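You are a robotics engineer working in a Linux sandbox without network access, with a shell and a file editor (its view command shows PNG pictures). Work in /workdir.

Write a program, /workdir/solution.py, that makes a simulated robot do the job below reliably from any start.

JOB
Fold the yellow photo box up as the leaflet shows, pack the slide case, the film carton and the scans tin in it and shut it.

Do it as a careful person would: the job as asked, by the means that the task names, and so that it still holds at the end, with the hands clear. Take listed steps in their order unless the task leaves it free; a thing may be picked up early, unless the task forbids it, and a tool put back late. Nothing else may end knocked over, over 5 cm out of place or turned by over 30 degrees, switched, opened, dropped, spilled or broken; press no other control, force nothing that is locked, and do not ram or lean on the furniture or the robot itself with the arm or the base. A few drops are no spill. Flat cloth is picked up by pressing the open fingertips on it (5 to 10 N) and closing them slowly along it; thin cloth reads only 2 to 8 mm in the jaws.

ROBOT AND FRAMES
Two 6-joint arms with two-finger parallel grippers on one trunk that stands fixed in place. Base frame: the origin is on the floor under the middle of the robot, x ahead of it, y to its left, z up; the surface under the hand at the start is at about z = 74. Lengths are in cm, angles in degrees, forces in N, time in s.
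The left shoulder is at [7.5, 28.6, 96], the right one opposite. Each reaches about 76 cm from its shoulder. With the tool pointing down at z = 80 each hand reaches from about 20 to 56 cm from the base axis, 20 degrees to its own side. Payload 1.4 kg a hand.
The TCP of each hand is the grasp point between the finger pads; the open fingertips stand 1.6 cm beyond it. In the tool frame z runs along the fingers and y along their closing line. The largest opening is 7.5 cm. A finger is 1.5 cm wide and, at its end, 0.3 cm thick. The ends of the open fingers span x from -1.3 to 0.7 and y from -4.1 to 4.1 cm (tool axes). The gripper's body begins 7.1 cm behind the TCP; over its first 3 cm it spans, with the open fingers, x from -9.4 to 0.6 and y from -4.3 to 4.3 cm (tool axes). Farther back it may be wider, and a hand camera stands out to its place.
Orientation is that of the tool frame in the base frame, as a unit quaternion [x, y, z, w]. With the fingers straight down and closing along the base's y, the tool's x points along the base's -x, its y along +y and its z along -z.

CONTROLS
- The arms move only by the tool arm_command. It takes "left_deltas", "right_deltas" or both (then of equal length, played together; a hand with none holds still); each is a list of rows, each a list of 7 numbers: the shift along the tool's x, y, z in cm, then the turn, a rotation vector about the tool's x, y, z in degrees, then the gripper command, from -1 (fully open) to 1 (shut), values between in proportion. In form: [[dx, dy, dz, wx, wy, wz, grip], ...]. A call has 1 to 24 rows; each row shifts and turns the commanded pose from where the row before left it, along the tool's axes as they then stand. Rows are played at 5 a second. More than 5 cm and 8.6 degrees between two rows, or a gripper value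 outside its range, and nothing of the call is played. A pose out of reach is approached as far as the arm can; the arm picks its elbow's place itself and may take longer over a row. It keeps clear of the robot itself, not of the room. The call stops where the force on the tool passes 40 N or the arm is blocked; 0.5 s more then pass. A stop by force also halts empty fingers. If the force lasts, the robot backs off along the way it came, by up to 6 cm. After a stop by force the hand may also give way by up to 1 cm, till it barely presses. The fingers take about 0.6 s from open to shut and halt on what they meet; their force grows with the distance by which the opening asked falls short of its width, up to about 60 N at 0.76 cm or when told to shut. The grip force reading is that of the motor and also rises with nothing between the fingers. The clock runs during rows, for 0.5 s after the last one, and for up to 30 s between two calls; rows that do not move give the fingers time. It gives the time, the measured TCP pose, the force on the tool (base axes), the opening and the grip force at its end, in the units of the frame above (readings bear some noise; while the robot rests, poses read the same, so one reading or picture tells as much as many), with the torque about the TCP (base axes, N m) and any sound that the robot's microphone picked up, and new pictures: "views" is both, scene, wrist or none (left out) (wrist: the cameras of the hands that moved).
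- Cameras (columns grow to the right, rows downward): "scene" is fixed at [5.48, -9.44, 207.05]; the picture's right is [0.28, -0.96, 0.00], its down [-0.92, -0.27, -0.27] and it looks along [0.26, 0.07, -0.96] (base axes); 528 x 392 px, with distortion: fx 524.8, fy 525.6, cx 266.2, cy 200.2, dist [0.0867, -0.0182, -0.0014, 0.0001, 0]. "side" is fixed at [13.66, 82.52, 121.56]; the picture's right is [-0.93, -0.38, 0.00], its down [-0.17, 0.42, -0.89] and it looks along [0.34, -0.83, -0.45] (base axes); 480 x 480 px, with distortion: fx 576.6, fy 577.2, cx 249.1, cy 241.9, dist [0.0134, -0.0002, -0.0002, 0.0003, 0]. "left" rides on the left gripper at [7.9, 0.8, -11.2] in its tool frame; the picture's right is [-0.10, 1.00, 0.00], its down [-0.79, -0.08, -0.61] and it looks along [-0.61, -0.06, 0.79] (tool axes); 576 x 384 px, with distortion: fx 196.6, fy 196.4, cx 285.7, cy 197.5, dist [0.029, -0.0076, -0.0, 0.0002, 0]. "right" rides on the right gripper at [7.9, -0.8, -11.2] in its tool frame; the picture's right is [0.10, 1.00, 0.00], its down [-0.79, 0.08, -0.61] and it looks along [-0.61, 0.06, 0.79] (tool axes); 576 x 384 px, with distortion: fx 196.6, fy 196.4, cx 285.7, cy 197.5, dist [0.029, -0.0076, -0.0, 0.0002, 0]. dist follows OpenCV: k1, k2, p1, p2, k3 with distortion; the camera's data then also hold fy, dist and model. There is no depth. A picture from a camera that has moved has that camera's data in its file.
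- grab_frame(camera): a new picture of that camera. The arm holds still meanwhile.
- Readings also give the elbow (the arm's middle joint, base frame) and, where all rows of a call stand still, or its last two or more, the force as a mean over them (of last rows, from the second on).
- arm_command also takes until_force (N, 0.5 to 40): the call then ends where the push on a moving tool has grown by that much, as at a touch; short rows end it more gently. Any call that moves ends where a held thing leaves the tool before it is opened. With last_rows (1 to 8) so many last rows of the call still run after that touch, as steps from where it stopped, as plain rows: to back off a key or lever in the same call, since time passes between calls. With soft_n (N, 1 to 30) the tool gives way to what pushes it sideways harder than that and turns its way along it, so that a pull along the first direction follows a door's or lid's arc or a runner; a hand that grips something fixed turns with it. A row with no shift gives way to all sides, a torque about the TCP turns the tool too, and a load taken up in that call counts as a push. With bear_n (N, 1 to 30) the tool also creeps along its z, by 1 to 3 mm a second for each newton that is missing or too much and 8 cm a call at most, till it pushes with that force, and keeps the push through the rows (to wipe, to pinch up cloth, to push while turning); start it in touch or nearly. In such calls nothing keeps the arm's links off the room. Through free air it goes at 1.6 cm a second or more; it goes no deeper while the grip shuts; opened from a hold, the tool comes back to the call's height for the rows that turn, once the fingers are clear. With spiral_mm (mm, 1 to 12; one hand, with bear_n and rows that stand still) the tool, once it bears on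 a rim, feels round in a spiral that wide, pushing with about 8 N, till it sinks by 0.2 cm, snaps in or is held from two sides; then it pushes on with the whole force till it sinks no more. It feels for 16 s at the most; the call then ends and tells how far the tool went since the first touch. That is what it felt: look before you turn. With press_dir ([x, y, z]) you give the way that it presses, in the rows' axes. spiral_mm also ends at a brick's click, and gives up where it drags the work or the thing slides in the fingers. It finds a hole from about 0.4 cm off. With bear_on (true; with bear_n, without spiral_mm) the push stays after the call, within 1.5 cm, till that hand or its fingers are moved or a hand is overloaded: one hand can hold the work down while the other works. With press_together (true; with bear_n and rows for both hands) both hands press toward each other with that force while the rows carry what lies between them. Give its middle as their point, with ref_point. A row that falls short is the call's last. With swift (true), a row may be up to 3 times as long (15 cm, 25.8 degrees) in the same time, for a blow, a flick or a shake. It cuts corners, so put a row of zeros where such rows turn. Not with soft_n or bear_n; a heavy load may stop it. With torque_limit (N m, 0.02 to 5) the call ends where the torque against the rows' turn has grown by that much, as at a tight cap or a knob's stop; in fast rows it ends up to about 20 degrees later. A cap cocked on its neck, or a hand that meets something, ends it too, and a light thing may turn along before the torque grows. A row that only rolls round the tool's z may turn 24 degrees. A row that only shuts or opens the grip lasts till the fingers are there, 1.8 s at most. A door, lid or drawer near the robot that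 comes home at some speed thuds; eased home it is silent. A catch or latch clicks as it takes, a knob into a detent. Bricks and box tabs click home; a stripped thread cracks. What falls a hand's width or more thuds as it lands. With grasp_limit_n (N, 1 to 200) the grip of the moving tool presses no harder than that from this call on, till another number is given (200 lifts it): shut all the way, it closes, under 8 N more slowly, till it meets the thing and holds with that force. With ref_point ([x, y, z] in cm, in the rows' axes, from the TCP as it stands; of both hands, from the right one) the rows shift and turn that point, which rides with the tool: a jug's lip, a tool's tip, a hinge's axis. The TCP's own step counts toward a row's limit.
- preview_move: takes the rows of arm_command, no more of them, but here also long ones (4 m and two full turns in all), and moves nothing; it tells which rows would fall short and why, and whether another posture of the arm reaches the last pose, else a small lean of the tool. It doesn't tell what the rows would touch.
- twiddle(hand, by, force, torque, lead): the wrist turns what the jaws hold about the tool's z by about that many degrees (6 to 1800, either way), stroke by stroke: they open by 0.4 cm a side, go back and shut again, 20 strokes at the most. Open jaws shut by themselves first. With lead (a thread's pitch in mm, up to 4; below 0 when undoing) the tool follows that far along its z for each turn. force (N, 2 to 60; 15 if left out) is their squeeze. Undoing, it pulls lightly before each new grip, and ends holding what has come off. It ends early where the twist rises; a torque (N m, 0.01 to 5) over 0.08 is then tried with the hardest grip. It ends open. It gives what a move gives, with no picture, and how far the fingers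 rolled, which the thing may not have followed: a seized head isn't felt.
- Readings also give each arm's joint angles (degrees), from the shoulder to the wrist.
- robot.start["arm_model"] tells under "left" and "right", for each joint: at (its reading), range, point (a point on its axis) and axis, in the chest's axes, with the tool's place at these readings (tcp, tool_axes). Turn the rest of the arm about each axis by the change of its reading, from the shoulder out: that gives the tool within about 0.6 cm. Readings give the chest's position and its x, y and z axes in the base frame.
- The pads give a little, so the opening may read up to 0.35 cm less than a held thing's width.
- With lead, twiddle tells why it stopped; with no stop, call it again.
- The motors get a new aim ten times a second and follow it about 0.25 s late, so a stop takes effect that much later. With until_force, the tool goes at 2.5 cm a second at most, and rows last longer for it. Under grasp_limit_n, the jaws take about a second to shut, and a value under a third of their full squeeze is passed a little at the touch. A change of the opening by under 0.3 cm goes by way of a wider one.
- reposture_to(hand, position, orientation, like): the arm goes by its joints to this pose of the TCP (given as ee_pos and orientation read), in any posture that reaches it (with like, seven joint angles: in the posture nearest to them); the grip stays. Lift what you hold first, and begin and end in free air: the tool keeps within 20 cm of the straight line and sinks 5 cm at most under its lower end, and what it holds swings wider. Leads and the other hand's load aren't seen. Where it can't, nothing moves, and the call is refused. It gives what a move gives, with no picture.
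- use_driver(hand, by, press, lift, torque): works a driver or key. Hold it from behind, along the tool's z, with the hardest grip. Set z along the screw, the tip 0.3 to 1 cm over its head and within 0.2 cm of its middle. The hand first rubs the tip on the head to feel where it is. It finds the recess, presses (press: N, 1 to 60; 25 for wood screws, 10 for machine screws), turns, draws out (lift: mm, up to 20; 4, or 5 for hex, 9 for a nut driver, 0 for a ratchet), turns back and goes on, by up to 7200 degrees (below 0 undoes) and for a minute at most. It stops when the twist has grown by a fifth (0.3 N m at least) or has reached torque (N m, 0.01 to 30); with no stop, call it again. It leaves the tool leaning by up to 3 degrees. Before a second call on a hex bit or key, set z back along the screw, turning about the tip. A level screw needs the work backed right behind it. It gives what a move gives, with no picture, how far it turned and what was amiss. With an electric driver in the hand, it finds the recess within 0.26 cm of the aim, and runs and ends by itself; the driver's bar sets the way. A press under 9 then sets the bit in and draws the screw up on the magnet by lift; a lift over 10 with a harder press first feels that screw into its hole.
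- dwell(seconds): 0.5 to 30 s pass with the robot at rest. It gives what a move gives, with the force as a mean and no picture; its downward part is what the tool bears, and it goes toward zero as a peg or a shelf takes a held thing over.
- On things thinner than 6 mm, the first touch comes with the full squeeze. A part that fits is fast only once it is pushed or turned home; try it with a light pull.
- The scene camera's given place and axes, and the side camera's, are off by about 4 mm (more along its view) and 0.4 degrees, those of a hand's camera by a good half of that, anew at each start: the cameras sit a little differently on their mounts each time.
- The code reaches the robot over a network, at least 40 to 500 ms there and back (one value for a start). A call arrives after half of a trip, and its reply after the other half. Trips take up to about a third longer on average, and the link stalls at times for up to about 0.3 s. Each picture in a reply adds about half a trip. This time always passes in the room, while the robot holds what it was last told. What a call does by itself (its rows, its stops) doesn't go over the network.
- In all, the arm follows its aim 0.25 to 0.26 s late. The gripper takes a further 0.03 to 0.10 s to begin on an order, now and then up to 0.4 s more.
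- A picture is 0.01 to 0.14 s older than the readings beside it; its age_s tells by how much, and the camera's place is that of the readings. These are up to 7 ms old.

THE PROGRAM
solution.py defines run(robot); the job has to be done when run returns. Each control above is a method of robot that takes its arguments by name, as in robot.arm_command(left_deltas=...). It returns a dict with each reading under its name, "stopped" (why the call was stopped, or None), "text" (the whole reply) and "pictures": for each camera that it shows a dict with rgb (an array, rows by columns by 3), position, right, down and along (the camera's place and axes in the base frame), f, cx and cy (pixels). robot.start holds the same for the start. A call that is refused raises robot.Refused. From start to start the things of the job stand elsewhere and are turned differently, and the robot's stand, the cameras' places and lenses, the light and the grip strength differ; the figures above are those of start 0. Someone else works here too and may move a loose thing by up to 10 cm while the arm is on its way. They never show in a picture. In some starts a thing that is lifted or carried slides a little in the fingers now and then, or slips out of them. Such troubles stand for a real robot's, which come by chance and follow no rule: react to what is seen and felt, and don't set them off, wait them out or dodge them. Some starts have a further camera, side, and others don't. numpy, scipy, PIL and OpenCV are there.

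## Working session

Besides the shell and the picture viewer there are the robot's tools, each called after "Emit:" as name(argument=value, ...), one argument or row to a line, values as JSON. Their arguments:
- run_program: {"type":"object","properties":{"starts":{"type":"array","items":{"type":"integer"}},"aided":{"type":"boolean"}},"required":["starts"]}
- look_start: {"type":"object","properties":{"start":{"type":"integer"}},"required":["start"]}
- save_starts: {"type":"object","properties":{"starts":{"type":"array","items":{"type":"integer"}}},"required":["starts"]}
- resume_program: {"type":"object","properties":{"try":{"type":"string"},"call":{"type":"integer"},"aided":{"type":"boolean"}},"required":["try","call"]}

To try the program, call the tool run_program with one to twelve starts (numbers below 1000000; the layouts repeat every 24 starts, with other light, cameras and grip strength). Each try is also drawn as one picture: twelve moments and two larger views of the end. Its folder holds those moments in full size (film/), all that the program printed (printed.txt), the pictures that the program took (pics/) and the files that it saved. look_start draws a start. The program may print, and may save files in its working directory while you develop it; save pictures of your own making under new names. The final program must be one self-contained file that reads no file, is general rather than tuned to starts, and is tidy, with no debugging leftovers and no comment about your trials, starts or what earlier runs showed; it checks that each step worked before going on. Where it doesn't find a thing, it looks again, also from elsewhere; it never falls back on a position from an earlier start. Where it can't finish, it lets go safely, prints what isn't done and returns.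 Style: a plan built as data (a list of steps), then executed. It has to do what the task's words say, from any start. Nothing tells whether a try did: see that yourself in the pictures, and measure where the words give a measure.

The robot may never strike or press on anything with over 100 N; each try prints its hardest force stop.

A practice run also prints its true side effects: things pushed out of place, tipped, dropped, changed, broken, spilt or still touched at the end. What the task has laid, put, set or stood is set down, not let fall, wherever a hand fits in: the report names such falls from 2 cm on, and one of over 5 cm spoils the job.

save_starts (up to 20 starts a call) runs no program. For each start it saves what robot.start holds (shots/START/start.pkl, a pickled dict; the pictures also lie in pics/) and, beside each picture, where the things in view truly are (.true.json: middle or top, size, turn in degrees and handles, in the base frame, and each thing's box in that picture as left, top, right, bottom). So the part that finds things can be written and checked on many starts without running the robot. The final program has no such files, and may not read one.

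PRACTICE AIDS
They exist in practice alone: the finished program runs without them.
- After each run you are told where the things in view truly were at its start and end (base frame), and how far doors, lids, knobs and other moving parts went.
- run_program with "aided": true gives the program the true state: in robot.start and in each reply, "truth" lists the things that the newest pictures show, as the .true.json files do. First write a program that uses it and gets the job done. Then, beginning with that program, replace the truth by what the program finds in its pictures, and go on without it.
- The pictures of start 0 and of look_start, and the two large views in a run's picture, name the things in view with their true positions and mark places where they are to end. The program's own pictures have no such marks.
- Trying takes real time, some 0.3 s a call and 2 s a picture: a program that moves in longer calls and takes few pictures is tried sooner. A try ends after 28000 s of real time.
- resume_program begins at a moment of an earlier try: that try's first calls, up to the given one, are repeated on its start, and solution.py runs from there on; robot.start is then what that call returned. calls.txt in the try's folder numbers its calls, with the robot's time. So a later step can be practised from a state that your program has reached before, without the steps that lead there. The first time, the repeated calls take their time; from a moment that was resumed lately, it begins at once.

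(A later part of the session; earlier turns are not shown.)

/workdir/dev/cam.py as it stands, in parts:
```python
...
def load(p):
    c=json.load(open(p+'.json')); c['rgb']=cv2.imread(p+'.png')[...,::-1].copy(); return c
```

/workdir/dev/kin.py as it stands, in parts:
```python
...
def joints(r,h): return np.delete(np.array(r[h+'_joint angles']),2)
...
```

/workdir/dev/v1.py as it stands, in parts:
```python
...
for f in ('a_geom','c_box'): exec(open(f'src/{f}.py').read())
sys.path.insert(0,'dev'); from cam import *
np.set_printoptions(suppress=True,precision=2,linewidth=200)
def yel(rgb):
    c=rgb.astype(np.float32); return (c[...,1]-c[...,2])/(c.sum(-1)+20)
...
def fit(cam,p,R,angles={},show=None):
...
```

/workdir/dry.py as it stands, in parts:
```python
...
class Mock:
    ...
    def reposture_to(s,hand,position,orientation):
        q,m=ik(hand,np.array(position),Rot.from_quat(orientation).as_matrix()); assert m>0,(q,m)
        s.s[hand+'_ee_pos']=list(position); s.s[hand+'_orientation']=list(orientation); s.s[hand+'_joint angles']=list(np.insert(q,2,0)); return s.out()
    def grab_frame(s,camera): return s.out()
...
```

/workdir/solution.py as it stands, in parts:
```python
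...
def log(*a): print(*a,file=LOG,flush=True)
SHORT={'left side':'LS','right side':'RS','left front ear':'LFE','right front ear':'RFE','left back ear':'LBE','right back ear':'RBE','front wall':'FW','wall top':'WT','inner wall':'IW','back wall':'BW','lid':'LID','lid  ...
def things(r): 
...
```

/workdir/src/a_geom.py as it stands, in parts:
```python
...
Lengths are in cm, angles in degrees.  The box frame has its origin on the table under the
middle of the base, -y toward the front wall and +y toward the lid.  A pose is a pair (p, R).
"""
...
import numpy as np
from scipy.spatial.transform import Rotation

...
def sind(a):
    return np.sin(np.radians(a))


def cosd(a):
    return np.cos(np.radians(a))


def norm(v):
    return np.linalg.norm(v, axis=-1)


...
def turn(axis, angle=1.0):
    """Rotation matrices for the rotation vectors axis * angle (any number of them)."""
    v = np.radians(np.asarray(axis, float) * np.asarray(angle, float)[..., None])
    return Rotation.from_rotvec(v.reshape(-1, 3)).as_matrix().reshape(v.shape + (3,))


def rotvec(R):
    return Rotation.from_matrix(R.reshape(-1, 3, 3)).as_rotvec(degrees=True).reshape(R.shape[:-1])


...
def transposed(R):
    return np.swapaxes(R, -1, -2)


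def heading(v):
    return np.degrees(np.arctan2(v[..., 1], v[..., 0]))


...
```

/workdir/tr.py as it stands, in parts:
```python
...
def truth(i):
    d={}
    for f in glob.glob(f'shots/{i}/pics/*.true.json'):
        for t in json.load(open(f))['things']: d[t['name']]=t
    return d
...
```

View /workdir/v/a.png

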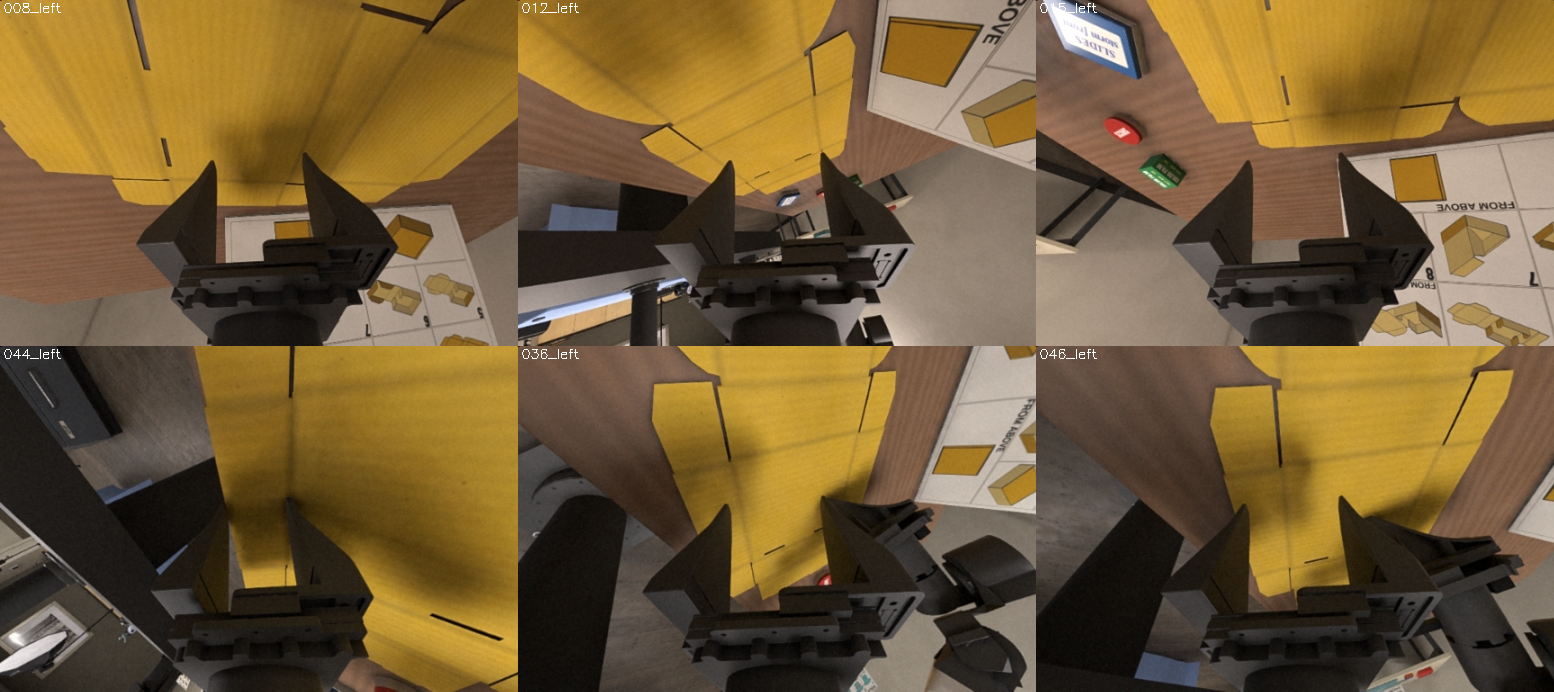

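```bash
cd /workdir; sed -i "s#sys.path.insert(0,'dev');#sys.path[:0]=['dev','.'];#" dev/v1.py; python3 dev/v1.py
```

```text
/008_left 152 0.01 tip [44.67  6.62 78.68] z [ 0.16  0.09 -0.98] err [-0.1   0.15 -0.23] rot [ 2.08  0.54 -0.61] tool [-2.    0.26  0.98]
/012_left 247 0.02 tip [46.94 18.52 84.63] z [ 0.04 -0.52 -0.85] err [ 0.19  0.25 -0.04] rot [ 0.53  0.57 -1.34] tool [ 1.28 -0.08  0.86]
/015_left 169 0.03 tip [47.4  -0.32 87.06] z [ 0.16 -0.2  -0.97] err [ 0.11  0.73 -0.39] rot [ 1.25  0.59 -1.76] tool [-0.73  1.16  1.77]
/019_left 196 0.03 tip [40.48 11.42 78.19] z [ 0.01 -0.09 -0.99] err [-0.43  0.38 -0.01] rot [ 1.11  0.45 -1.08] tool [-1.03  0.68  1.05]
/023_left 232 0.02 tip [45.36  9.49 89.74] z [ 0.03 -0.1  -0.99] err [0.16 0.24 0.11] rot [ 1.68  0.85 -1.53] tool [1.65 0.98 1.5 ]
/026_left 183 0.01 tip [46.44  9.69 79.9 ] z [-0.13 -0.31 -0.94] err [0.25 0.45 0.05] rot [ 0.86  0.75 -1.28] tool [0.97 1.13 0.86]
/030_left 317 0.05 tip [45.81 22.76 89.04] z [-0.1  -0.32 -0.94] err [-0.29  0.26  0.15] rot [ 0.09  0.05 -1.32] tool [0.11 0.51 1.21]
/033_left 218 0.02 tip [45.26 12.74 84.81] z [-0.26 -0.17 -0.95] err [0.41 0.15 0.24] rot [ 0.52  0.75 -1.53] tool [0.87 1.01 1.19]
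/037_left 351 0.01 tip [33.99 24.33 89.31] z [ 0.26 -0.43 -0.86] err [-0.69 -0.27 -0.12] rot [ 0.88 -0.12 -1.01] tool [-0.61  0.34  1.16]
/040_left 188 0.02 tip [42.03  7.47 85.49] z [-0.15 -0.51 -0.84] err [ 0.05  0.7  -0.08] rot [ 0.6  -0.13 -1.04] tool [0.06 0.86 0.85]
/044_left 196 0.02 tip [42.67  8.8  81.22] z [-0.23 -0.12 -0.96] err [0.3  0.52 0.21] rot [ 0.57  0.58 -1.65] tool [-0.13  1.21  1.39]
/047_left 205 0.01 tip [35.28 27.04 84.34] z [-0.03  0.13 -0.99] err [-0.57 -0.34  0.2 ] rot [ 0.32  0.89 -1.82] tool [-0.56  0.51  1.9 ]
054_right 195 0.01 tip [43.32 12.5  84.09] z [ 0.11  0.49 -0.86] err [-1.33 -0.29  1.08] rot [ 3.04 -0.46 -1.95] tool [-2.15 -2.36  1.77]
057_right 44 0.28 tip [48.17  1.37 86.47] z [ 0.01  0.39 -0.92] err [ 2.12 -0.31 -0.12] rot [ 1.11  4.22 -1.92] tool [-2.48  2.19  3.43]
061_right 238 0.01 tip [47.1   3.33 86.74] z [-0.03  0.43 -0.9 ] err [-1.74 -0.35  0.21] rot [ 2.23 -1.56 -2.01] tool [-0.22 -3.22  1.07]
064_right 69 0.08 tip [53.8  -0.08 80.18] z [ 0.41  0.08 -0.91] err [-0.8   0.24 -3.44] rot [-3.92  5.64  4.28] tool [-2.75  5.73 -5.04]
068_right 146 0.02 tip [52.75  0.81 81.  ] z [ 0.33  0.05 -0.94] err [0.34 0.87 2.07] rot [ 6.71 -4.59 -2.42] tool [-0.88 -7.33  4.24]
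071_right 12 0.25 tip [61.97 -7.44 79.12] z [ 0.6   0.42 -0.68] err [-0.42  0.44 -1.06] rot [-2.19  0.65  0.21] tool [ 1.58  1.18 -1.18]
075_right 91 0.02 tip [50.41 -1.16 78.2 ] z [ 0.37 -0.17 -0.91] err [0.05 0.41 0.3 ] rot [ 2.85 -2.74 -3.81] tool [-2.29  0.19  4.98]
078_right 32 0.42 tip [ 52.63 -12.69  83.12] z [ 0.44 -0.22 -0.87] err [ 1.39  0.33 -0.52] rot [ 2.41 -0.72 -1.19] tool [-1.08  1.24  2.24]
082_right 176 0.01 tip [47.44 -9.46 81.3 ] z [ 0.26  0.2  -0.94] err [-0.22  0.28  0.67] rot [ 3.19 -2.68 -2.56] tool [-1.88 -3.62  2.72]
085_right 96 0.02 tip [ 51.68 -17.73  74.85] z [ 0.47  0.23 -0.85] err [-0.22  0.27  1.21] rot [ 2.34 -3.61 -3.26] tool [-2.34 -3.81  3.05]
089_right 99 0.01 tip [ 54.03 -11.45  77.82] z [ 0.6   0.14 -0.78] err [-1.01  0.48  1.51] rot [ 3.4  -1.81 -2.43] tool [-1.65 -2.1   3.69]
092_right 107 0.02 tip [ 52.52 -16.21  80.79] z [ 0.43 -0.14 -0.89] err [-0.57  0.57  1.19] rot [ 2.96 -1.51 -3.46] tool [-0.89 -1.16  4.57]
```

View /workdir/v/a.png

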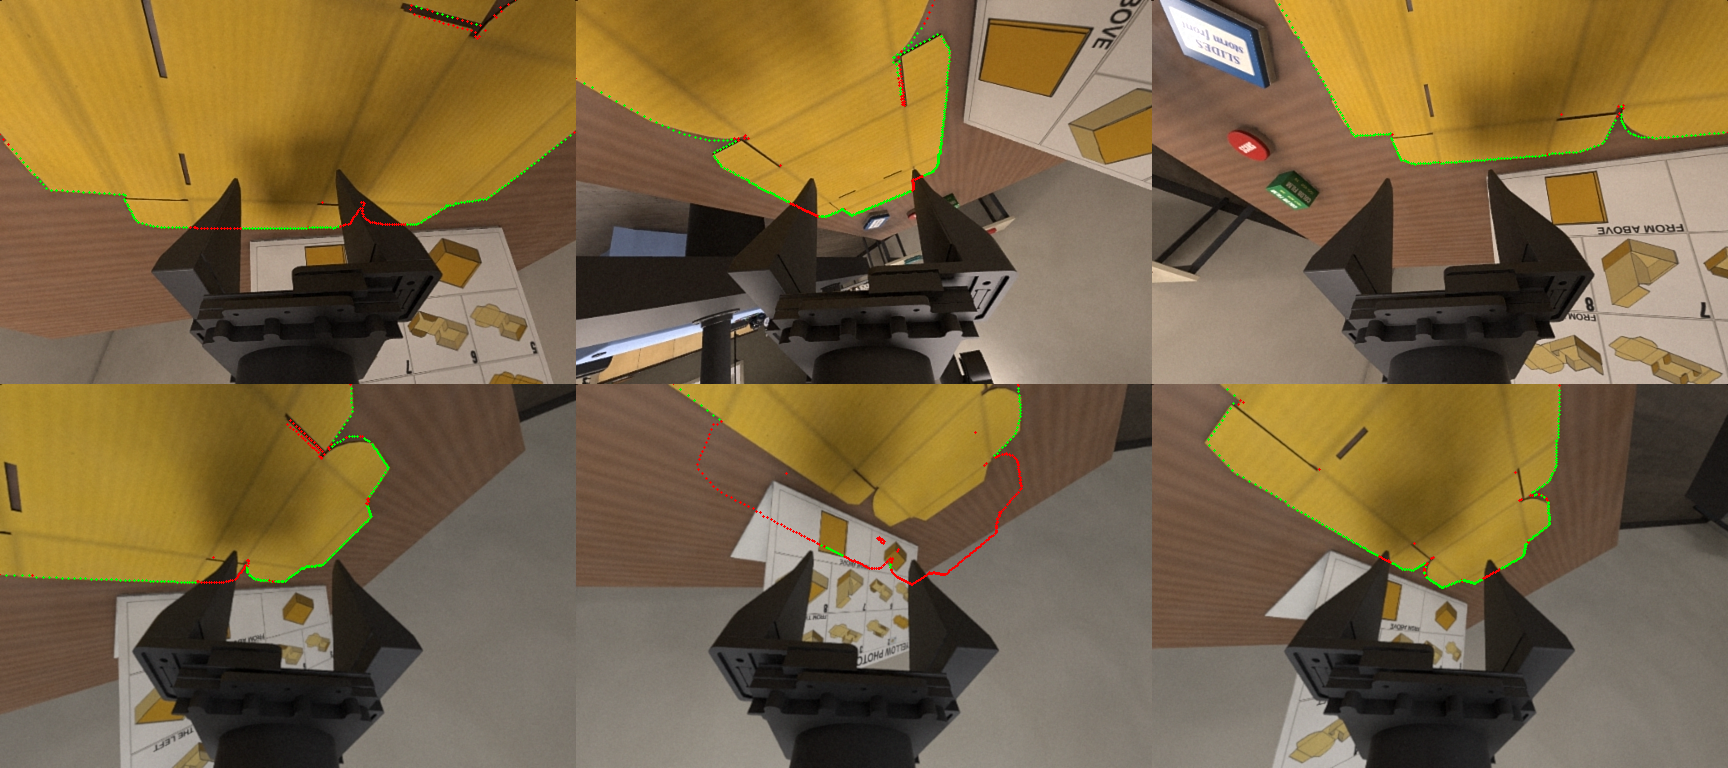

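```bash
cd /workdir; cat > src/b_arm.py <<'EOF'
# ---------------------------------------------------------------- the arms
HANDS = {'left': 1, 'right': -1}
OTHER = {'left': 'right', 'right': 'left'}
JOINT_RANGE = np.array([[-148, 173], [-88, 118], [2, 175], [-88, 88], [2, 178], [-118, 118.0]])
STIFFNESS = np.array([120, 210, 147, 14, 10, 8.0])      # N m per radian
TCP = np.array([4.4, 0, 16.63])                         # from the wrist, tool axes
TIP = 1.6                                               # fingertips beyond the TCP
OPEN = 7.5
UPPER_ARM, FOREARM, WRIST = 26.4, np.array([-6, 0, 24.5]), 7.4


def chain(hand, q):
    """Points, axes and link frames of the six joints."""
    s = HANDS[hand]
    p = np.broadcast_to(np.array([6, 30.0 * s, 96]), q.shape[:-1] + (3,))
    R = np.eye(3)
    points, axes, frames = [], [], []
    links = ((-s * Z, 2 * X), (Y, UPPER_ARM * Z), (Y, FOREARM), (Y, WRIST * Z), (-s * X, 0 * X), (-s * Z, TCP))
    for i, (axis, link) in enumerate(links):
        R = R @ turn(axis, q[..., i] - 90 * (i == 4))
        points.append(p)
        axes.append(R @ axis)
        frames.append(R)
        p = p + R @ link
    return np.stack(points + [p], -2), np.stack(axes, -2), frames


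def tool_pose(hand, q):
    points, _, frames = chain(hand, q)
    return points[..., 6, :], frames[5]


def joints_for(hand, p, R):
    """Joint angles for tool poses, and how many degrees they keep from the limits."""
    s = HANDS[hand]
    wrist = p - R @ TCP - [6, 30 * s, 96]
    yaw = heading(wrist)
    M = turn(Z, -yaw) @ R
    pitch = np.degrees(np.arctan2(M[..., 0, 2], M[..., 2, 2])) % 360
    r = norm(wrist[..., :2]) - 2 - WRIST * sind(pitch)
    z = wrist[..., 2] - WRIST * cosd(pitch)
    fore = norm(FOREARM)
    k = (r * r + z * z - UPPER_ARM ** 2 - fore ** 2) / (2 * UPPER_ARM * fore)
    bend = np.degrees(np.arccos(np.clip(k, -1, 1)))
    shoulder = np.degrees(np.arctan2(r, z) - np.arctan2(fore * sind(bend), UPPER_ARM + fore * cosd(bend)))
    elbow = bend + np.degrees(np.arctan2(-FOREARM[0], FOREARM[2]))
    q = np.stack([-s * yaw, shoulder, elbow, pitch - shoulder - elbow,
                  90 + s * np.degrees(np.arcsin(np.clip(M[..., 1, 2], -1, 1))),
                  -s * np.degrees(np.arctan2(M[..., 1, 0], M[..., 1, 1]))], -1)
    margin = np.minimum(q - JOINT_RANGE[:, 0], JOINT_RANGE[:, 1] - q).min(-1)
    return q, np.minimum(margin, bend - 12 - 100 * np.maximum(k - 1, 0))


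EOF
cat > dev/v2.py <<'EOF'
import sys; sys.path[:0]=['dev','.']
from v1 import *; exec(open('src/b_arm.py').read()); from tr import *
from scipy.optimize import least_squares
b=truth(9)['yellow photo box']; p0=np.array(b['centre'])*[1,1,0]+[0,0,74]; R0=turn(Z,b['yaw'])
rec=pickle.load(open('runs/006_start9/rec.pkl','rb')); st=L(9)
def camC(c): 
    u,s,v=np.linalg.svd(np.array([c['right'],c['down'],c['along']]).T); return u@v
for h in HANDS:
    c=st['pictures'][h]; T=Rotation.from_quat(st[h+'_orientation']).as_matrix(); m=T.T@(np.array(c['position'])-st[h+'_ee_pos']); M=T.T@camC(c); print(m,M.round(4).tolist())
    cams=[load(f[:-4]) for f in sorted(glob.glob(f'runs/006_start9/pics/*{h}.png'))[1:]]
    Ts=np.array([camC(c)@M.T for c in cams]); ps=np.array([c['position'] for c in cams])-Ts@m; qs,_=joints_for(h,ps,Ts)
    for c in cams:
        y=yel(c['rgb'])>.17; n,lab,s,_=cv2.connectedComponentsWithStats(y.astype(np.uint8)); k=1+s[1:,4].argmax(); bad=cv2.dilate((y&(lab!=k)).astype(np.uint8),np.ones((3,3)))>0; c['rgb'][bad]=120
    x=np.zeros(18)
    def model(x):
        p,R=tool_pose(h,qs+x[:6]); return p+R@x[6:9],R@turn(x[9:12])
    for it in range(3):
        pm,Rm=model(x); obs=[]
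        for c,p,T,a,A in zip(cams,ps,Ts,pm,Rm):
            D=T@A.T; P,R,n,e=fit(c,p+D@(p0-a),D@R0); D=R0@R.T; obs.append((p0+D@(p-P),D@T,n))
        po,Ro,n=map(np.array,zip(*obs))
        def res(x):
            p,R=model(x); return np.r_[((po-p)/.2*(n>80)[:,None]).ravel(),(rotvec(Ro@transposed(R))/.4*(n>80)[:,None]).ravel(),x[:6]/2,x[6:9]/.25,x[9:12]/.3,x[12:]]
        x=least_squares(res,x,loss='soft_l1').x
    print(h,x[:12]); p,R=model(x)
    for i in range(len(n)): print(n[i],qs[i].round(),'raw',po[i]-ps[i],'res',po[i]-p[i],rotvec(Ro[i]@R[i].T))
print([l for l in rec[3][2]['text'].split('\n') if 'joint' in l])
EOF
python3 dev/v2.py
```

```text
[  7.92   0.86 -11.17] [[-0.1007, -0.7868, -0.609], [0.9949, -0.0795, -0.0618], [0.0002, -0.6121, 0.7908]]
left [ 0.08  0.64 -0.71  1.12  0.56 -1.39  0.13  0.13 -0.23  0.13 -0.1   0.01]
149 [32. 51. 71. 53. 99. 37.] raw [-0.13  0.18 -0.22] res [ 0.22 -0.24 -0.28] [ 0.85 -0.14  0.68]
250 [   8.   28.   98.   46.   59. -106.] raw [ 0.22  0.24 -0.02] res [ 0.1  -0.02  0.01] [-0.15  0.16 -0.04]
170 [33. 56. 42. 67. 85. 20.] raw [ 0.2   0.85 -0.34] res [ 0.49  0.32 -0.24] [-0.11  0.58 -0.64]
196 [24. 42. 89. 46. 86. 18.] raw [-0.4   0.38 -0.01] res [-0.15 -0.08 -0.08] [ 0.24 -0.07  0.32]
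234 [ 32.  36.  73.  67.  86. -86.] raw [0.21 0.2  0.12] res [ 0.05 -0.02  0.02] [ 0.65  0.24 -0.1 ]
183 [ 23.  53.  66.  62.  70. -60.] raw [0.3  0.42 0.04] res [0.25 0.01 0.08] [0.21 0.35 0.1 ]
319 [  5.  45.  61.  79.  71. -33.] raw [-0.3   0.25  0.15] res [-0.15 -0.2   0.12] [-0.25 -0.55  0.11]
219 [ 22.  58.  46.  86.  75. -61.] raw [0.46 0.13 0.23] res [ 0.4  -0.26  0.2 ] [ 0.08  0.16 -0.04]
351 [ -5.   1. 124.  41.  63.   2.] raw [-0.68 -0.28 -0.11] res [-0.38 -0.68 -0.12] [ 0.21 -0.51  0.12]
186 [ 22.  40.  77.  59.  58. -43.] raw [ 0.12  0.76 -0.07] res [0.08 0.3  0.06] [-0.03 -0.13  0.14]
197 [ 27.  62.  48.  79.  78. -19.] raw [0.32 0.5  0.2 ] res [ 0.4  -0.01  0.13] [ 0.07  0.04 -0.17]
206 [  7.  22. 107.  54.  97.  25.] raw [-0.53 -0.33  0.29] res [-0.21 -0.63  0.01] [-0.29  0.09 -0.34]
[  7.82  -0.86 -11.14] [[0.0945, -0.7865, -0.6103], [0.9955, 0.0756, 0.0568], [0.0015, -0.613, 0.7901]]
right [ 0.67 -2.75  3.64 -4.2  -0.15  3.58  0.48 -0.55 -0.3  -0.05 -0.46  0.07]
196 [41. 57. 52. 45. 72. 25.] raw [-1.42 -0.26  1.03] res [-0.89 -0.57 -0.02] [-0.03  0.26  0.51]
29 [30. 68. 23. 77. 70.  2.] raw [0.39 0.07 1.32] res [ 0.28 -0.38  0.39] [-0.98 -0.28  1.04]
238 [32. 69. 21. 77. 67. -7.] raw [-1.81 -0.37  0.2 ] res [-2.01 -0.79 -0.72] [-0.05 -0.21  0.59]
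3 [ 36.  63.  48.  47. 100.  -9.] raw [-0.19  0.26 -0.16] res [-0.08 -0.19 -1.33] [-2.44 -0.08 -0.01]
147 [37. 74. 22. 67. 99. -7.] raw [0.22 0.75 2.  ] res [0.05 0.08 0.82] [ 2.92 -2.11  0.18]
6 [17. 53. 80.  1. 77. 16.] raw [-1.46  0.71  0.45] res [-0.8   0.33 -0.8 ] [-0.46  0.73  0.43]
96 [ 36.  53.  70.  44. 110.  97.] raw [-0.65  1.11  0.84] res [-0.12 -0.07 -0.2 ] [-0.02 -0.08 -0.51]
36 [ 24.  38.  87.  35. 112.  80.] raw [-0.25  0.7   0.98] res [ 0.37 -0.28  0.15] [0.48 0.45 0.49]
175 [23. 39. 87. 35. 85. 14.] raw [-0.26  0.2   0.52] res [ 0.29 -0.03 -0.21] [ 0.64 -0.3   0.24]
96 [  9.  41. 107.   1.  81.  33.] raw [-0.34  0.25  1.16] res [ 0.44 -0.23  0.13] [-0.08 -0.83 -0.91]
98 [ 21.  40. 102.  -0.  95.  27.] raw [-1.03  0.45  1.42] res [-0.19  0.06  0.36] [-0.13  0.82 -0.18]
108 [ 23.  43.  83.  33. 107.   5.] raw [-0.55  0.7   0.74] res [-0.08  0.36 -0.11] [-0.02  0.47 -0.73]Traceback (most recent call last):
  File "/workdir/dev/v2.py", line 27, in <module>
    print([l for l in rec[3][2]['text'].split('\n') if 'joint' in l])
                      ~~~~~~~~~^^^^^^^^
TypeError: tuple indices must be integers or slices, not str
```

```bash
cd /workdir; cat >> src/b_arm.py <<'EOF'
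def spheres_along(rods, spacing):
    """Rows of (link, x, y, z, radius) that fill the given rods."""
    return np.array([[link, *centre, radius] for link, a, b, radius in rods
                     for centre in np.linspace(a, b, int(norm(np.subtract(a, b)) / spacing) + 2)])


# Links: 0 forearm, 1 wrist, 2 gripper body and camera.
ARM_SHAPE = spheres_along([
    (0, (-3, 0, -22), (0, 0, -2), 3.7), (0, (0.6, -1.8, 0.7), (0.6, 1.8, 0.7), 3.2),
    (1, (-7.5, 0, 0.8), (-3, 0, 0.4), 2.8), (1, (-7.3, 0, -2.3), (1.4, 0, -2.9), 2.8),
    (2, (-4.4, 0, -18.1), (-4.4, 0, -12), 2.9), (2, (-8.6, -3.9, -8.5), (-8.6, 3.9, -8.5), 1.1),
    (2, (-0.6, -4.0, -8.0), (-0.6, 4.0, -8.0), 1.1), (2, (-5.9, -3.7, -8.4), (-3.3, -3.7, -8.4), 1.1),
    (2, (-5.9, 3.7, -8.4), (-3.3, 3.7, -8.4), 1.1), (2, (2, 0, -12.2), (6, 0, -12.2), 0.9),
    (2, (8.6, -0.5, -12.1), (8.6, 0.5, -12.1), 1.7)], 3.0)
# One finger, from its pad's face outward.
FINGER_SHAPE = spheres_along([
    (2, (0.2, 0.25, 1.3), (0.4, 2.3, -6.4), 0.3), (2, (-0.6, 0.25, 1.2), (-9.3, 2.3, -6.2), 0.3),
    (2, (-2.5, 0.3, -0.5), (-9.2, 0.3, -6.2), 0.3), (2, (0.4, 0.3, -1), (0.4, 0.3, -6.4), 0.3)], 2.2)
RADII = np.r_[ARM_SHAPE[:, 4], FINGER_SHAPE[:, 4], FINGER_SHAPE[:, 4]]


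def arm_spheres(hand, q, gap):
    """Centres of the spheres that stand for the arm; RADII gives their sizes."""
    points, _, frames = chain(hand, q)
    parts = []
    for link, (point, frame) in enumerate(((3, 2), (4, 3), (6, 5))):
        parts.append(points[..., point, None, :] + ARM_SHAPE[ARM_SHAPE[:, 0] == link, 1:4] @ transposed(frames[frame]))
    finger = FINGER_SHAPE[:, 1:4] + np.asarray(gap)[..., None, None] / 2 * Y
    for mirror in (1, -1):
        parts.append(points[..., 6, None, :] + (finger * [1, mirror, 1]) @ transposed(frames[5]))
    return np.concatenate(parts, -2)


def trunk_gap(spheres):
    """Clearance between an arm and the robot's own cross beam."""
    out = np.stack([spheres[..., 0] - 16.2, abs(spheres[..., 1]) - 43.7, abs(spheres[..., 2] - 82.7) - 3.7], -1)
    return (norm(np.maximum(out, 0)) + np.minimum(out.max(-1), 0) - RADII).min(-1)


def arms_gap(many, other):
    """Clearance of each arm posture in many from all the postures in other."""
    a, b = many.reshape(-1, 3).astype(np.float32), other.reshape(-1, 3).astype(np.float32)
    radii = np.tile(RADII, len(b) // len(RADII)).astype(np.float32)
    gaps = np.concatenate([(cdist(part, b) - radii).min(1) for part in np.array_split(a, len(a) // 4000 + 1)])
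    return (gaps.reshape(many.shape[:-1]) - RADII).min(-1)


EOF
sed -i 's/^from scipy.spatial.transform import Rotation/from scipy.spatial import cKDTree\nfrom scipy.spatial.distance import cdist\nfrom scipy.spatial.transform import Rotation/' src/a_geom.py
cat > dev/tap.py <<'EOF'

# ======== development tap (not part of the final program)
import pickle,time as _time
np.set_printoptions(suppress=True,precision=2,linewidth=200)
LOG=open('log.txt','w')
def log(*a): print(*a,file=LOG,flush=True)
SHORT={'left side':'LS','right side':'RS','left front ear':'LFE','right front ear':'RFE','left back ear':'LBE','right back ear':'RBE','front wall':'FW','wall top':'WT','inner wall':'IW','back wall':'BW','lid':'LID','flap':'FLAP','left wing':'LW','right wing':'RW'}
def things(r):
    t=r.get('truth') or []
    if isinstance(t,dict): t=t['things']
    return {x['name'].replace('yellow photo box ','').replace('lid wing','wing').replace('lid flap','flap'):x for x in t}
def f1(v): return '['+' '.join(f'{x:.1f}' for x in v)+']'
def f2(v): return '['+' '.join(f'{x:.2f}' for x in v)+']'
class Tap:
    def __init__(s,robot):
        s.r=robot; s.start=robot.start; s.Refused=robot.Refused; s.n=0; s.rec=[]; s.T=things(robot.start); s.shown={}; s.t0=_time.time(); s.hook=None; s.keep(('start',{}),robot.start)
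    def keep(s,call,r):
        s.rec.append((call,{k:({c:{a:b for a,b in p.items() if a!='rgb'} for c,p in v.items()} if k=='pictures' else v) for k,v in r.items()}))
        if s.n%10==0: s.save()
    def save(s): pickle.dump(s.rec,open('rec.pkl','wb'))
    def changes(s):
        now={SHORT[n]:f"{s.T[n]['now']:.0f}".replace('-0','0') for n in SHORT if n in s.T}
        b=s.T.get('yellow photo box')
        if b: now['B']=f"{b['centre'][0]},{b['centre'][1]},{b['yaw']:.0f}"+(f",z{b['centre'][2]}" if abs(b['centre'][2]-74.1)>.15 else '')+(f",t{b['tilt']}" if b['tilt'] else '')
        out=' '.join(f'{k}={v}' for k,v in now.items() if s.shown.get(k,'0')!=v); s.shown=now; return out
    def __getattr__(s,name):
        def call(**k):
            s.n+=1
            try: r=getattr(s.r,name)(**k)
            except s.Refused as e: log(s.n,'REFUSED',name,e); raise
            s.T.update(things(r)); s.keep((name,k),r)
            if s.hook: s.hook(name,k,r)
            return r
        return call
EOF
cat > dev/x1.py <<'EOF'
def run(robot):
    robot=Tap(robot); rng=np.random.default_rng(0); t0=_time.time()
    quat=lambda R:[float(v) for v in Rotation.from_matrix(R).as_quat()]
    DOWN=np.diag([-1.,1,-1])
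    def go(h,p,R): return robot.reposture_to(hand=h,position=[float(v) for v in p],orientation=quat(R))
    go('right',[26,-40,95],DOWN); go('left',[26,42,95],DOWN); r=robot.grab_frame(camera='scene')
    c=np.array(robot.T['yellow photo box']['centre'])
    for h,s in HANDS.items():
        n=0; other=arm_spheres(OTHER[h],joints_for(OTHER[h],np.array([26,-41*s,95.]),DOWN)[0],7.5); q0=joints_for(h,np.array([26,41*s,95.]),DOWN)[0]
        while n<22:
            p=c+[rng.uniform(-12,10),rng.uniform(-14,20),rng.uniform(6,13)]; a=rng.uniform(0,360)
            R=turn([cosd(a),sind(a),0],rng.uniform(0,40))@turn(Z,rng.uniform(0,360))@DOWN
            q,m=joints_for(h,p,R)
            if m<6: continue
            S=arm_spheres(h,np.linspace(q0,q,10),7.5)
            if trunk_gap(S).min()<2 or arms_gap(S,other).min()<3 or (S[...,0]+RADII).max()>52 or S[...,2].min()<77.5: continue
            eye=p+R@[7.9,0,-11.2]; v=R@[-.45,0,.89]; hit=eye+v*(74-eye[2])/v[2]
            if norm(hit-c-[0,6,0])>14: continue
            go(h,p,R); robot.grab_frame(camera=h); n+=1; q0=q
        go(h,[26,41*s,95],DOWN)
    robot.save(); log('sim',robot.rec[-1][1]['time_s'],'t0',t0,'t1',_time.time())
EOF
cat src/a_geom.py src/b_arm.py dev/tap.py dev/x1.py > solution.py; python3 -c "
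exec(open('solution.py').read()); print(len(RADII))"; rm -f log.txt
```

```text
81
```

Emit:
run_program(
  starts=[21,13,12],
  aided=true,
)

```text
start 21: the program ran to its end; ended at 77 s after 93 calls; force stops 0; side effects: none; picture: runs/024_start21/film.png
truly, at the start (base frame, cm): yellow photo box middle [35.6, 9.2, 74.1], turned 19.0 degrees; slide case middle [28.1, -32.3, 75.1], turned -27.0 degrees; yellow photo box inside top [35.5, 9.4, 74.3], turned 19.0 degrees; film carton middle [49.0, -25.3, 75.9], turned -38.0 degrees; scans tin middle [33.6, -20.2, 74.9], turned 90.0 degrees; yellow photo box left side middle [24.9, 5.6, 74.1], turned to -0.0 degrees (shut 90.0, open 0.0); yellow photo box left front ear middle [28.2, -4.1, 74.1], turned to -0.0 degrees (shut 90.0, open 0.0); yellow photo box front wall middle [38.9, -0.5, 74.1], turned to -0.0 degrees (shut 90.0, open 0.0); yellow photo box left back ear middle [21.6, 15.3, 74.1], turned to 0.0 degrees (shut 90.0, open 0.0); yellow photo box wall top middle [39.9, -3.3, 74.1], turned to -0.0 degrees (shut 90.0, open 0.0); yellow photo box inner wall middle [40.9, -6.1, 74.1], turned to -0.0 degrees (shut 90.0, open 0.0); yellow photo box back wall middle [32.2, 19.0, 74.1], turned to -0.0 degrees (shut 90.0, open 0.0); yellow photo box right side middle [46.3, 12.9, 74.1], turned to -0.0 degrees (shut 90.0, open 0.0); yellow photo box right front ear middle [49.6, 3.2, 74.1], turned to -0.0 degrees (shut 90.0, open 0.0); yellow photo box left lid wing middle [19.3, 25.3, 74.1], turned to 0.0 degrees (shut 90.0, open 0.0); yellow photo box lid middle [29.1, 28.3, 74.1], turned to 0.0 degrees (shut 90.0, open 0.0)
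truly, at the end (base frame, cm): yellow photo box middle [35.6, 9.2, 74.1], turned 19.0 degrees; slide case middle [28.1, -32.3, 75.1], turned -27.0 degrees; yellow photo box inside top [35.5, 9.4, 74.3], turned 19.0 degrees; film carton middle [49.0, -25.3, 75.9], turned -38.0 degrees; scans tin middle [33.6, -20.2, 74.9], turned 90.0 degrees; yellow photo box lid flap middle [26.0, 37.1, 74.1], turned to 0.0 degrees (shut 90.0, open 0.0); yellow photo box lid middle [29.1, 28.3, 74.1], turned to 0.0 degrees (shut 90.0, open 0.0); yellow photo box right lid wing middle [38.6, 31.9, 74.1], turned to 0.0 degrees (shut 90.0, open 0.0); yellow photo box left lid wing middle [19.3, 25.3, 74.1], turned to 0.0 degrees (shut 90.0, open 0.0); yellow photo box back wall middle [32.2, 19.0, 74.1], turned to -0.0 degrees (shut 90.0, open 0.0); yellow photo box right back ear middle [43.0, 22.6, 74.1], turned to 0.0 degrees (shut 90.0, open 0.0); yellow photo box left back ear middle [21.6, 15.3, 74.1], turned to 0.0 degrees (shut 90.0, open 0.0); yellow photo box right side middle [46.3, 12.9, 74.1], turned to -0.0 degrees (shut 90.0, open 0.0); yellow photo box left side middle [24.9, 5.6, 74.1], turned to -0.0 degrees (shut 90.0, open 0.0); yellow photo box left front ear middle [28.2, -4.1, 74.1], turned to -0.0 degrees (shut 90.0, open 0.0); yellow photo box inner wall middle [40.9, -6.1, 74.1], turned to -0.0 degrees (shut 90.0, open 0.0)
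truly, parts that move: yellow photo box left side turns from 90 (shut) to 0 (open) degrees: -0 at the start, -0 to -0 on the way, -0 at the end; yellow photo box left front ear turns from 90 (shut) to 0 (open) degrees: -0 at the start, -0 to -0 on the way, -0 at the end; yellow photo box front wall turns from 90 (shut) to 0 (open) degrees: -0 at the start, -0 to -0 on the way, -0 at the end; yellow photo box left back ear turns from 90 (shut) to 0 (open) degrees: 0 at the start, 0 to 0 on the way, 0 at the end; yellow photo box wall top turns from 90 (shut) to 0 (open) degrees: -0 at the start, -0 to -0 on the way, -0 at the end; yellow photo box inner wall turns from 90 (shut) to 0 (open) degrees: -0 at the start, -0 to -0 on the way, -0 at the end; yellow photo box back wall turns from 90 (shut) to 0 (open) degrees: -0 at the start, -0 to -0 on the way, -0 at the end; yellow photo box right side turns from 90 (shut) to 0 (open) degrees: -0 at the start, -0 to -0 on the way, -0 at the end

start 13: the program ran to its end; ended at 72 s after 93 calls; force stops 0; side effects: none; picture: runs/024_start13/film.png
truly, at the start (base frame, cm): yellow photo box middle [35.6, 13.9, 74.1], turned 22.0 degrees; slide case middle [28.4, -26.3, 75.1], turned 32.0 degrees; yellow photo box inside top [35.5, 14.0, 74.3], turned 22.0 degrees; film carton middle [29.6, -11.9, 75.9], turned -66.0 degrees; scans tin middle [43.5, -14.7, 74.9], turned -135.0 degrees; yellow photo box left side middle [25.1, 9.5, 74.1], turned to -0.0 degrees (shut 90.0, open 0.0); yellow photo box left front ear middle [29.0, 0.1, 74.1], turned to -0.0 degrees (shut 90.0, open 0.0); yellow photo box front wall middle [39.5, 4.3, 74.1], turned to -0.0 degrees (shut 90.0, open 0.0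); yellow photo box wall top middle [40.6, 1.5, 74.1], turned to -0.0 degrees (shut 90.0, open 0.0); yellow photo box inner wall middle [41.8, -1.2, 74.1], turned to -0.0 degrees (shut 90.0, open 0.0); yellow photo box left back ear middle [21.2, 19.0, 74.1], turned to 0.0 degrees (shut 90.0, open 0.0); yellow photo box back wall middle [31.6, 23.4, 74.1], turned to -0.0 degrees (shut 90.0, open 0.0); yellow photo box right side middle [46.0, 18.2, 74.1], turned to -0.0 degrees (shut 90.0, open 0.0); yellow photo box right front ear middle [49.9, 8.7, 74.1], turned to -0.0 degrees (shut 90.0, open 0.0); yellow photo box right back ear middle [42.1, 27.6, 74.1], turned to 0.0 degrees (shut 90.0, open 0.0); leaflet middle [62.3, 10.9, 87.3], turned -84.0 degrees
truly, at the end (base frame, cm): yellow photo box middle [35.6, 13.9, 74.1], turned 22.0 degrees; slide case middle [28.4, -26.3, 75.1], turned 32.0 degrees; yellow photo box inside top [35.5, 14.0, 74.3], turned 22.0 degrees; film carton middle [29.6, -11.9, 75.9], turned -66.0 degrees; scans tin middle [43.5, -14.7, 74.9], turned -135.0 degrees; yellow photo box lid flap middle [24.3, 41.1, 74.1], turned to 0.0 degrees (shut 90.0, open 0.0); yellow photo box lid middle [27.9, 32.5, 74.1], turned to 0.0 degrees (shut 90.0, open 0.0); yellow photo box right lid wing middle [37.2, 36.7, 74.1], turned to 0.0 degrees (shut 90.0, open 0.0); yellow photo box left lid wing middle [18.3, 28.9, 74.1], turned to 0.0 degrees (shut 90.0, open 0.0); yellow photo box back wall middle [31.6, 23.4, 74.1], turned to -0.0 degrees (shut 90.0, open 0.0); yellow photo box right back ear middle [42.1, 27.6, 74.1], turned to 0.0 degrees (shut 90.0, open 0.0); yellow photo box left back ear middle [21.2, 19.0, 74.1], turned to 0.0 degrees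 (shut 90.0, open 0.0); yellow photo box right side middle [46.0, 18.2, 74.1], turned to -0.0 degrees (shut 90.0, open 0.0); yellow photo box left side middle [25.1, 9.5, 74.1], turned to -0.0 degrees (shut 90.0, open 0.0); yellow photo box front wall middle [39.5, 4.3, 74.1], turned to -0.0 degrees (shut 90.0, open 0.0)
truly, parts that move: yellow photo box left side turns from 90 (shut) to 0 (open) degrees: -0 at the start, -0 to -0 on the way, -0 at the end; yellow photo box left front ear turns from 90 (shut) to 0 (open) degrees: -0 at the start, -0 to -0 on the way, -0 at the end; yellow photo box front wall turns from 90 (shut) to 0 (open) degrees: -0 at the start, -0 to -0 on the way, -0 at the end; yellow photo box wall top turns from 90 (shut) to 0 (open) degrees: -0 at the start, -0 to -0 on the way, -0 at the end; yellow photo box inner wall turns from 90 (shut) to 0 (open) degrees: -0 at the start, -0 to -0 on the way, -0 at the end; yellow photo box left back ear turns from 90 (shut) to 0 (open) degrees: 0 at the start, 0 to 0 on the way, 0 at the end; yellow photo box back wall turns from 90 (shut) to 0 (open) degrees: -0 at the start, -0 to -0 on the way, -0 at the end; yellow photo box right side turns from 90 (shut) to 0 (open) degrees: -0 at the start, -0 to -0 on the way, -0 at the end

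start 12: the program ran to its end; ended at 72 s after 93 calls; force stops 0; side effects: none; picture: runs/024_start12/film.png
truly, at the start (base frame, cm): yellow photo box middle [41.0, 11.7, 74.1], turned -12.0 degrees; slide case middle [27.7, -18.0, 75.1], turned 83.0 degrees; yellow photo box inside top [41.1, 11.9, 74.3], turned -12.0 degrees; film carton middle [46.0, -22.9, 75.9], turned -20.0 degrees; scans tin middle [53.9, -10.2, 74.9], turned -138.0 degrees; yellow photo box left front ear middle [27.8, 4.1, 74.1], turned to -0.0 degrees (shut 90.0, open 0.0); yellow photo box front wall middle [38.9, 1.6, 74.1], turned to -0.0 degrees (shut 90.0, open 0.0); yellow photo box left side middle [30.0, 14.1, 74.1], turned to -0.0 degrees (shut 90.0, open 0.0); yellow photo box wall top middle [38.3, -1.3, 74.1], turned to -0.0 degrees (shut 90.0, open 0.0); yellow photo box inner wall middle [37.6, -4.2, 74.1], turned to -0.0 degrees (shut 90.0, open 0.0); yellow photo box left back ear middle [32.1, 24.1, 74.1], turned to 0.0 degrees (shut 90.0, open 0.0); yellow photo box back wall middle [43.2, 21.8, 74.1], turned to -0.0 degrees (shut 90.0, open 0.0); yellow photo box right front ear middle [49.9, -0.6, 74.1], turned to -0.0 degrees (shut 90.0, open 0.0); yellow photo box right side middle [52.1, 9.4, 74.1], turned to -0.0 degrees (shut 90.0, open 0.0); yellow photo box right back ear middle [54.2, 19.4, 74.1], turned to 0.0 degrees (shut 90.0, open 0.0); yellow photo box left lid wing middle [35.3, 33.9, 74.1], turned to 0.0 degrees (shut 90.0, open 0.0)
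truly, at the end (base frame, cm): yellow photo box middle [41.0, 11.7, 74.1], turned -12.0 degrees; slide case middle [27.7, -18.0, 75.1], turned 83.0 degrees; yellow photo box inside top [41.1, 11.9, 74.3], turned -12.0 degrees; film carton middle [46.0, -22.9, 75.9], turned -20.0 degrees; scans tin middle [53.9, -10.2, 74.9], turned -138.0 degrees; yellow photo box left lid wing middle [35.3, 33.9, 74.1], turned to 0.0 degrees (shut 90.0, open 0.0); yellow photo box left back ear middle [32.1, 24.1, 74.1], turned to 0.0 degrees (shut 90.0, open 0.0); yellow photo box lid flap middle [47.2, 40.6, 74.1], turned to 0.0 degrees (shut 90.0, open 0.0); yellow photo box lid middle [45.2, 31.4, 74.1], turned to 0.0 degrees (shut 90.0, open 0.0); yellow photo box back wall middle [43.2, 21.8, 74.1], turned to -0.0 degrees (shut 90.0, open 0.0); yellow photo box left side middle [30.0, 14.1, 74.1], turned to -0.0 degrees (shut 90.0, open 0.0); yellow photo box right lid wing middle [55.3, 29.6, 74.1], turned to 0.0 degrees (shut 90.0, open 0.0); yellow photo box right back ear middle [54.2, 19.4, 74.1], turned to 0.0 degrees (shut 90.0, open 0.0); yellow photo box left front ear middle [27.8, 4.1, 74.1], turned to -0.0 degrees (shut 90.0, open 0.0); yellow photo box inner wall middle [37.6, -4.2, 74.1], turned to -0.0 degrees (shut 90.0, open 0.0)
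truly, parts that move: yellow photo box left front ear turns from 90 (shut) to 0 (open) degrees: -0 at the start, -0 to -0 on the way, -0 at the end; yellow photo box front wall turns from 90 (shut) to 0 (open) degrees: -0 at the start, -0 to -0 on the way, -0 at the end; yellow photo box left side turns from 90 (shut) to 0 (open) degrees: -0 at the start, -0 to -0 on the way, -0 at the end; yellow photo box wall top turns from 90 (shut) to 0 (open) degrees: -0 at the start, -0 to -0 on the way, -0 at the end; yellow photo box inner wall turns from 90 (shut) to 0 (open) degrees: -0 at the start, -0 to -0 on the way, -0 at the end; yellow photo box left back ear turns from 90 (shut) to 0 (open) degrees: 0 at the start, 0 to 0 on the way, 0 at the end; yellow photo box back wall turns from 90 (shut) to 0 (open) degrees: -0 at the start, -0 to -0 on the way, -0 at the end; yellow photo box right front ear turns from 90 (shut) to 0 (open) degrees: -0 at the start, -0 to -0 on the way, -0 at the end
```

```bash
cd /workdir; for d in $(ls -d runs/*|tail -3); do echo $d; cat $d/log.txt; done
```

```text
runs/024_start12
sim 72.3 t0 1797984010.1619248 t1 1797984149.1767597
runs/024_start13
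sim 71.6 t0 1797984013.654392 t1 1797984147.015367
runs/024_start21
sim 76.6 t0 1797984014.489573 t1 1797984158.3089795
```

```bash
cd /workdir
cat > dev/v3.py <<'EOF'
import sys; sys.path[:0]=['dev','.']
from v1 import *; exec(open('src/b_arm.py').read()); from tr import *
from scipy.optimize import least_squares
def camC(c): 
    u,s,v=np.linalg.svd(np.array([c['right'],c['down'],c['along']]).T); return u@v
out={}
for S in (21,13,12):
  b=truth(S)['yellow photo box']; p0=np.array(b['centre'])*[1,1,0]+[0,0,74]; R0=turn(Z,b['yaw']); d=f'runs/024_start{S}'
  rec=pickle.load(open(d+'/rec.pkl','rb'))
  for h in HANDS:
    idx=[i for i,(c,r) in enumerate(rec) if c[0]=='grab_frame' and c[1]['camera']==h]
    cams=[load(f[:-4]) for f in sorted(glob.glob(f'{d}/pics/*{h}.png'))[1:]]; assert len(cams)==len(idx)
    ps=np.array([rec[i][1][h+'_ee_pos'] for i in idx]); Ts=Rotation.from_quat([rec[i][1][h+'_orientation'] for i in idx]).as_matrix(); qs,_=joints_for(h,ps,Ts)
    qc=joints_for(h,np.array([rec[i-1][0][1]['position'] for i in idx]),Rotation.from_quat([rec[i-1][0][1]['orientation'] for i in idx]).as_matrix())[0]
    for c in cams:
        y=yel(c['rgb'])>.17; n,lab,s,_=cv2.connectedComponentsWithStats(y.astype(np.uint8)); k=1+s[1:,4].argmax(); bad=cv2.dilate((y&(lab!=k)).astype(np.uint8),np.ones((3,3)))>0; c['rgb'][bad]=120
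    x=np.zeros(12)
    def model(x):
        p,R=tool_pose(h,qs+x[:6]); return p+R@x[6:9],R@turn(x[9:12])
    for it in range(3):
        pm,Rm=model(x); obs=[]
        for c,p,T,a,A in zip(cams,ps,Ts,pm,Rm):
            D=T@A.T; P,R,n,e=fit(c,p+D@(p0-a),D@R0); D=R0@R.T; obs.append((p0+D@(p-P),D@T,n))
        po,Ro,n=map(np.array,zip(*obs))
        def res(x):
            p,R=model(x); return np.r_[((po-p)/.2*(n>80)[:,None]).ravel(),(rotvec(Ro@transposed(R))/.4*(n>80)[:,None]).ravel(),x[:6]/2,x[6:9]/.25,x[9:12]/.3]
        x=least_squares(res,x,loss='soft_l1').x
    p,R=model(x); print(S,h,x,'n',np.sort(n)[:4],'\n   raw',np.sqrt(((po-ps)**2).mean(0)),np.sqrt((rotvec(Ro@transposed(Ts))**2).mean(0)),'res',np.sqrt(((po-p)**2).mean(0)),np.sqrt((rotvec(Ro@transposed(R))**2).mean(0)))
    out[S,h]=dict(qs=qs,qc=qc,po=po,Ro=Ro,n=n,p0=p0,t=[rec[i-1][1]['time_s']-rec[i-2][1]['time_s'] for i in idx])
pickle.dump(out,open('/tmp/cal.pkl','wb'))
for k,o in out.items():
    lag=(o['qs']-o['qc'])[1:]; sg=np.sign(np.diff(o['qc'],axis=0)); print(k,'lag',(lag*sg).mean(0),(lag*sg).std(0),'bias',lag.mean(0),'t',np.mean(o['t']).round(1))
print(rec[5][1]['text'][:1500])
EOF
python3 dev/v3.py
```

```text
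Traceback (most recent call last):
  File "/workdir/dev/v3.py", line 13, in <module>
    ps=np.array([rec[i][1][h+'_ee_pos'] for i in idx]); Ts=Rotation.from_quat([rec[i][1][h+'_orientation'] for i in idx]).as_matrix(); qs,_=joints_for(h,ps,Ts)
                 ~~~~~~~~~^^^^^^^^^^^^^
KeyError: 'left_ee_pos'
```

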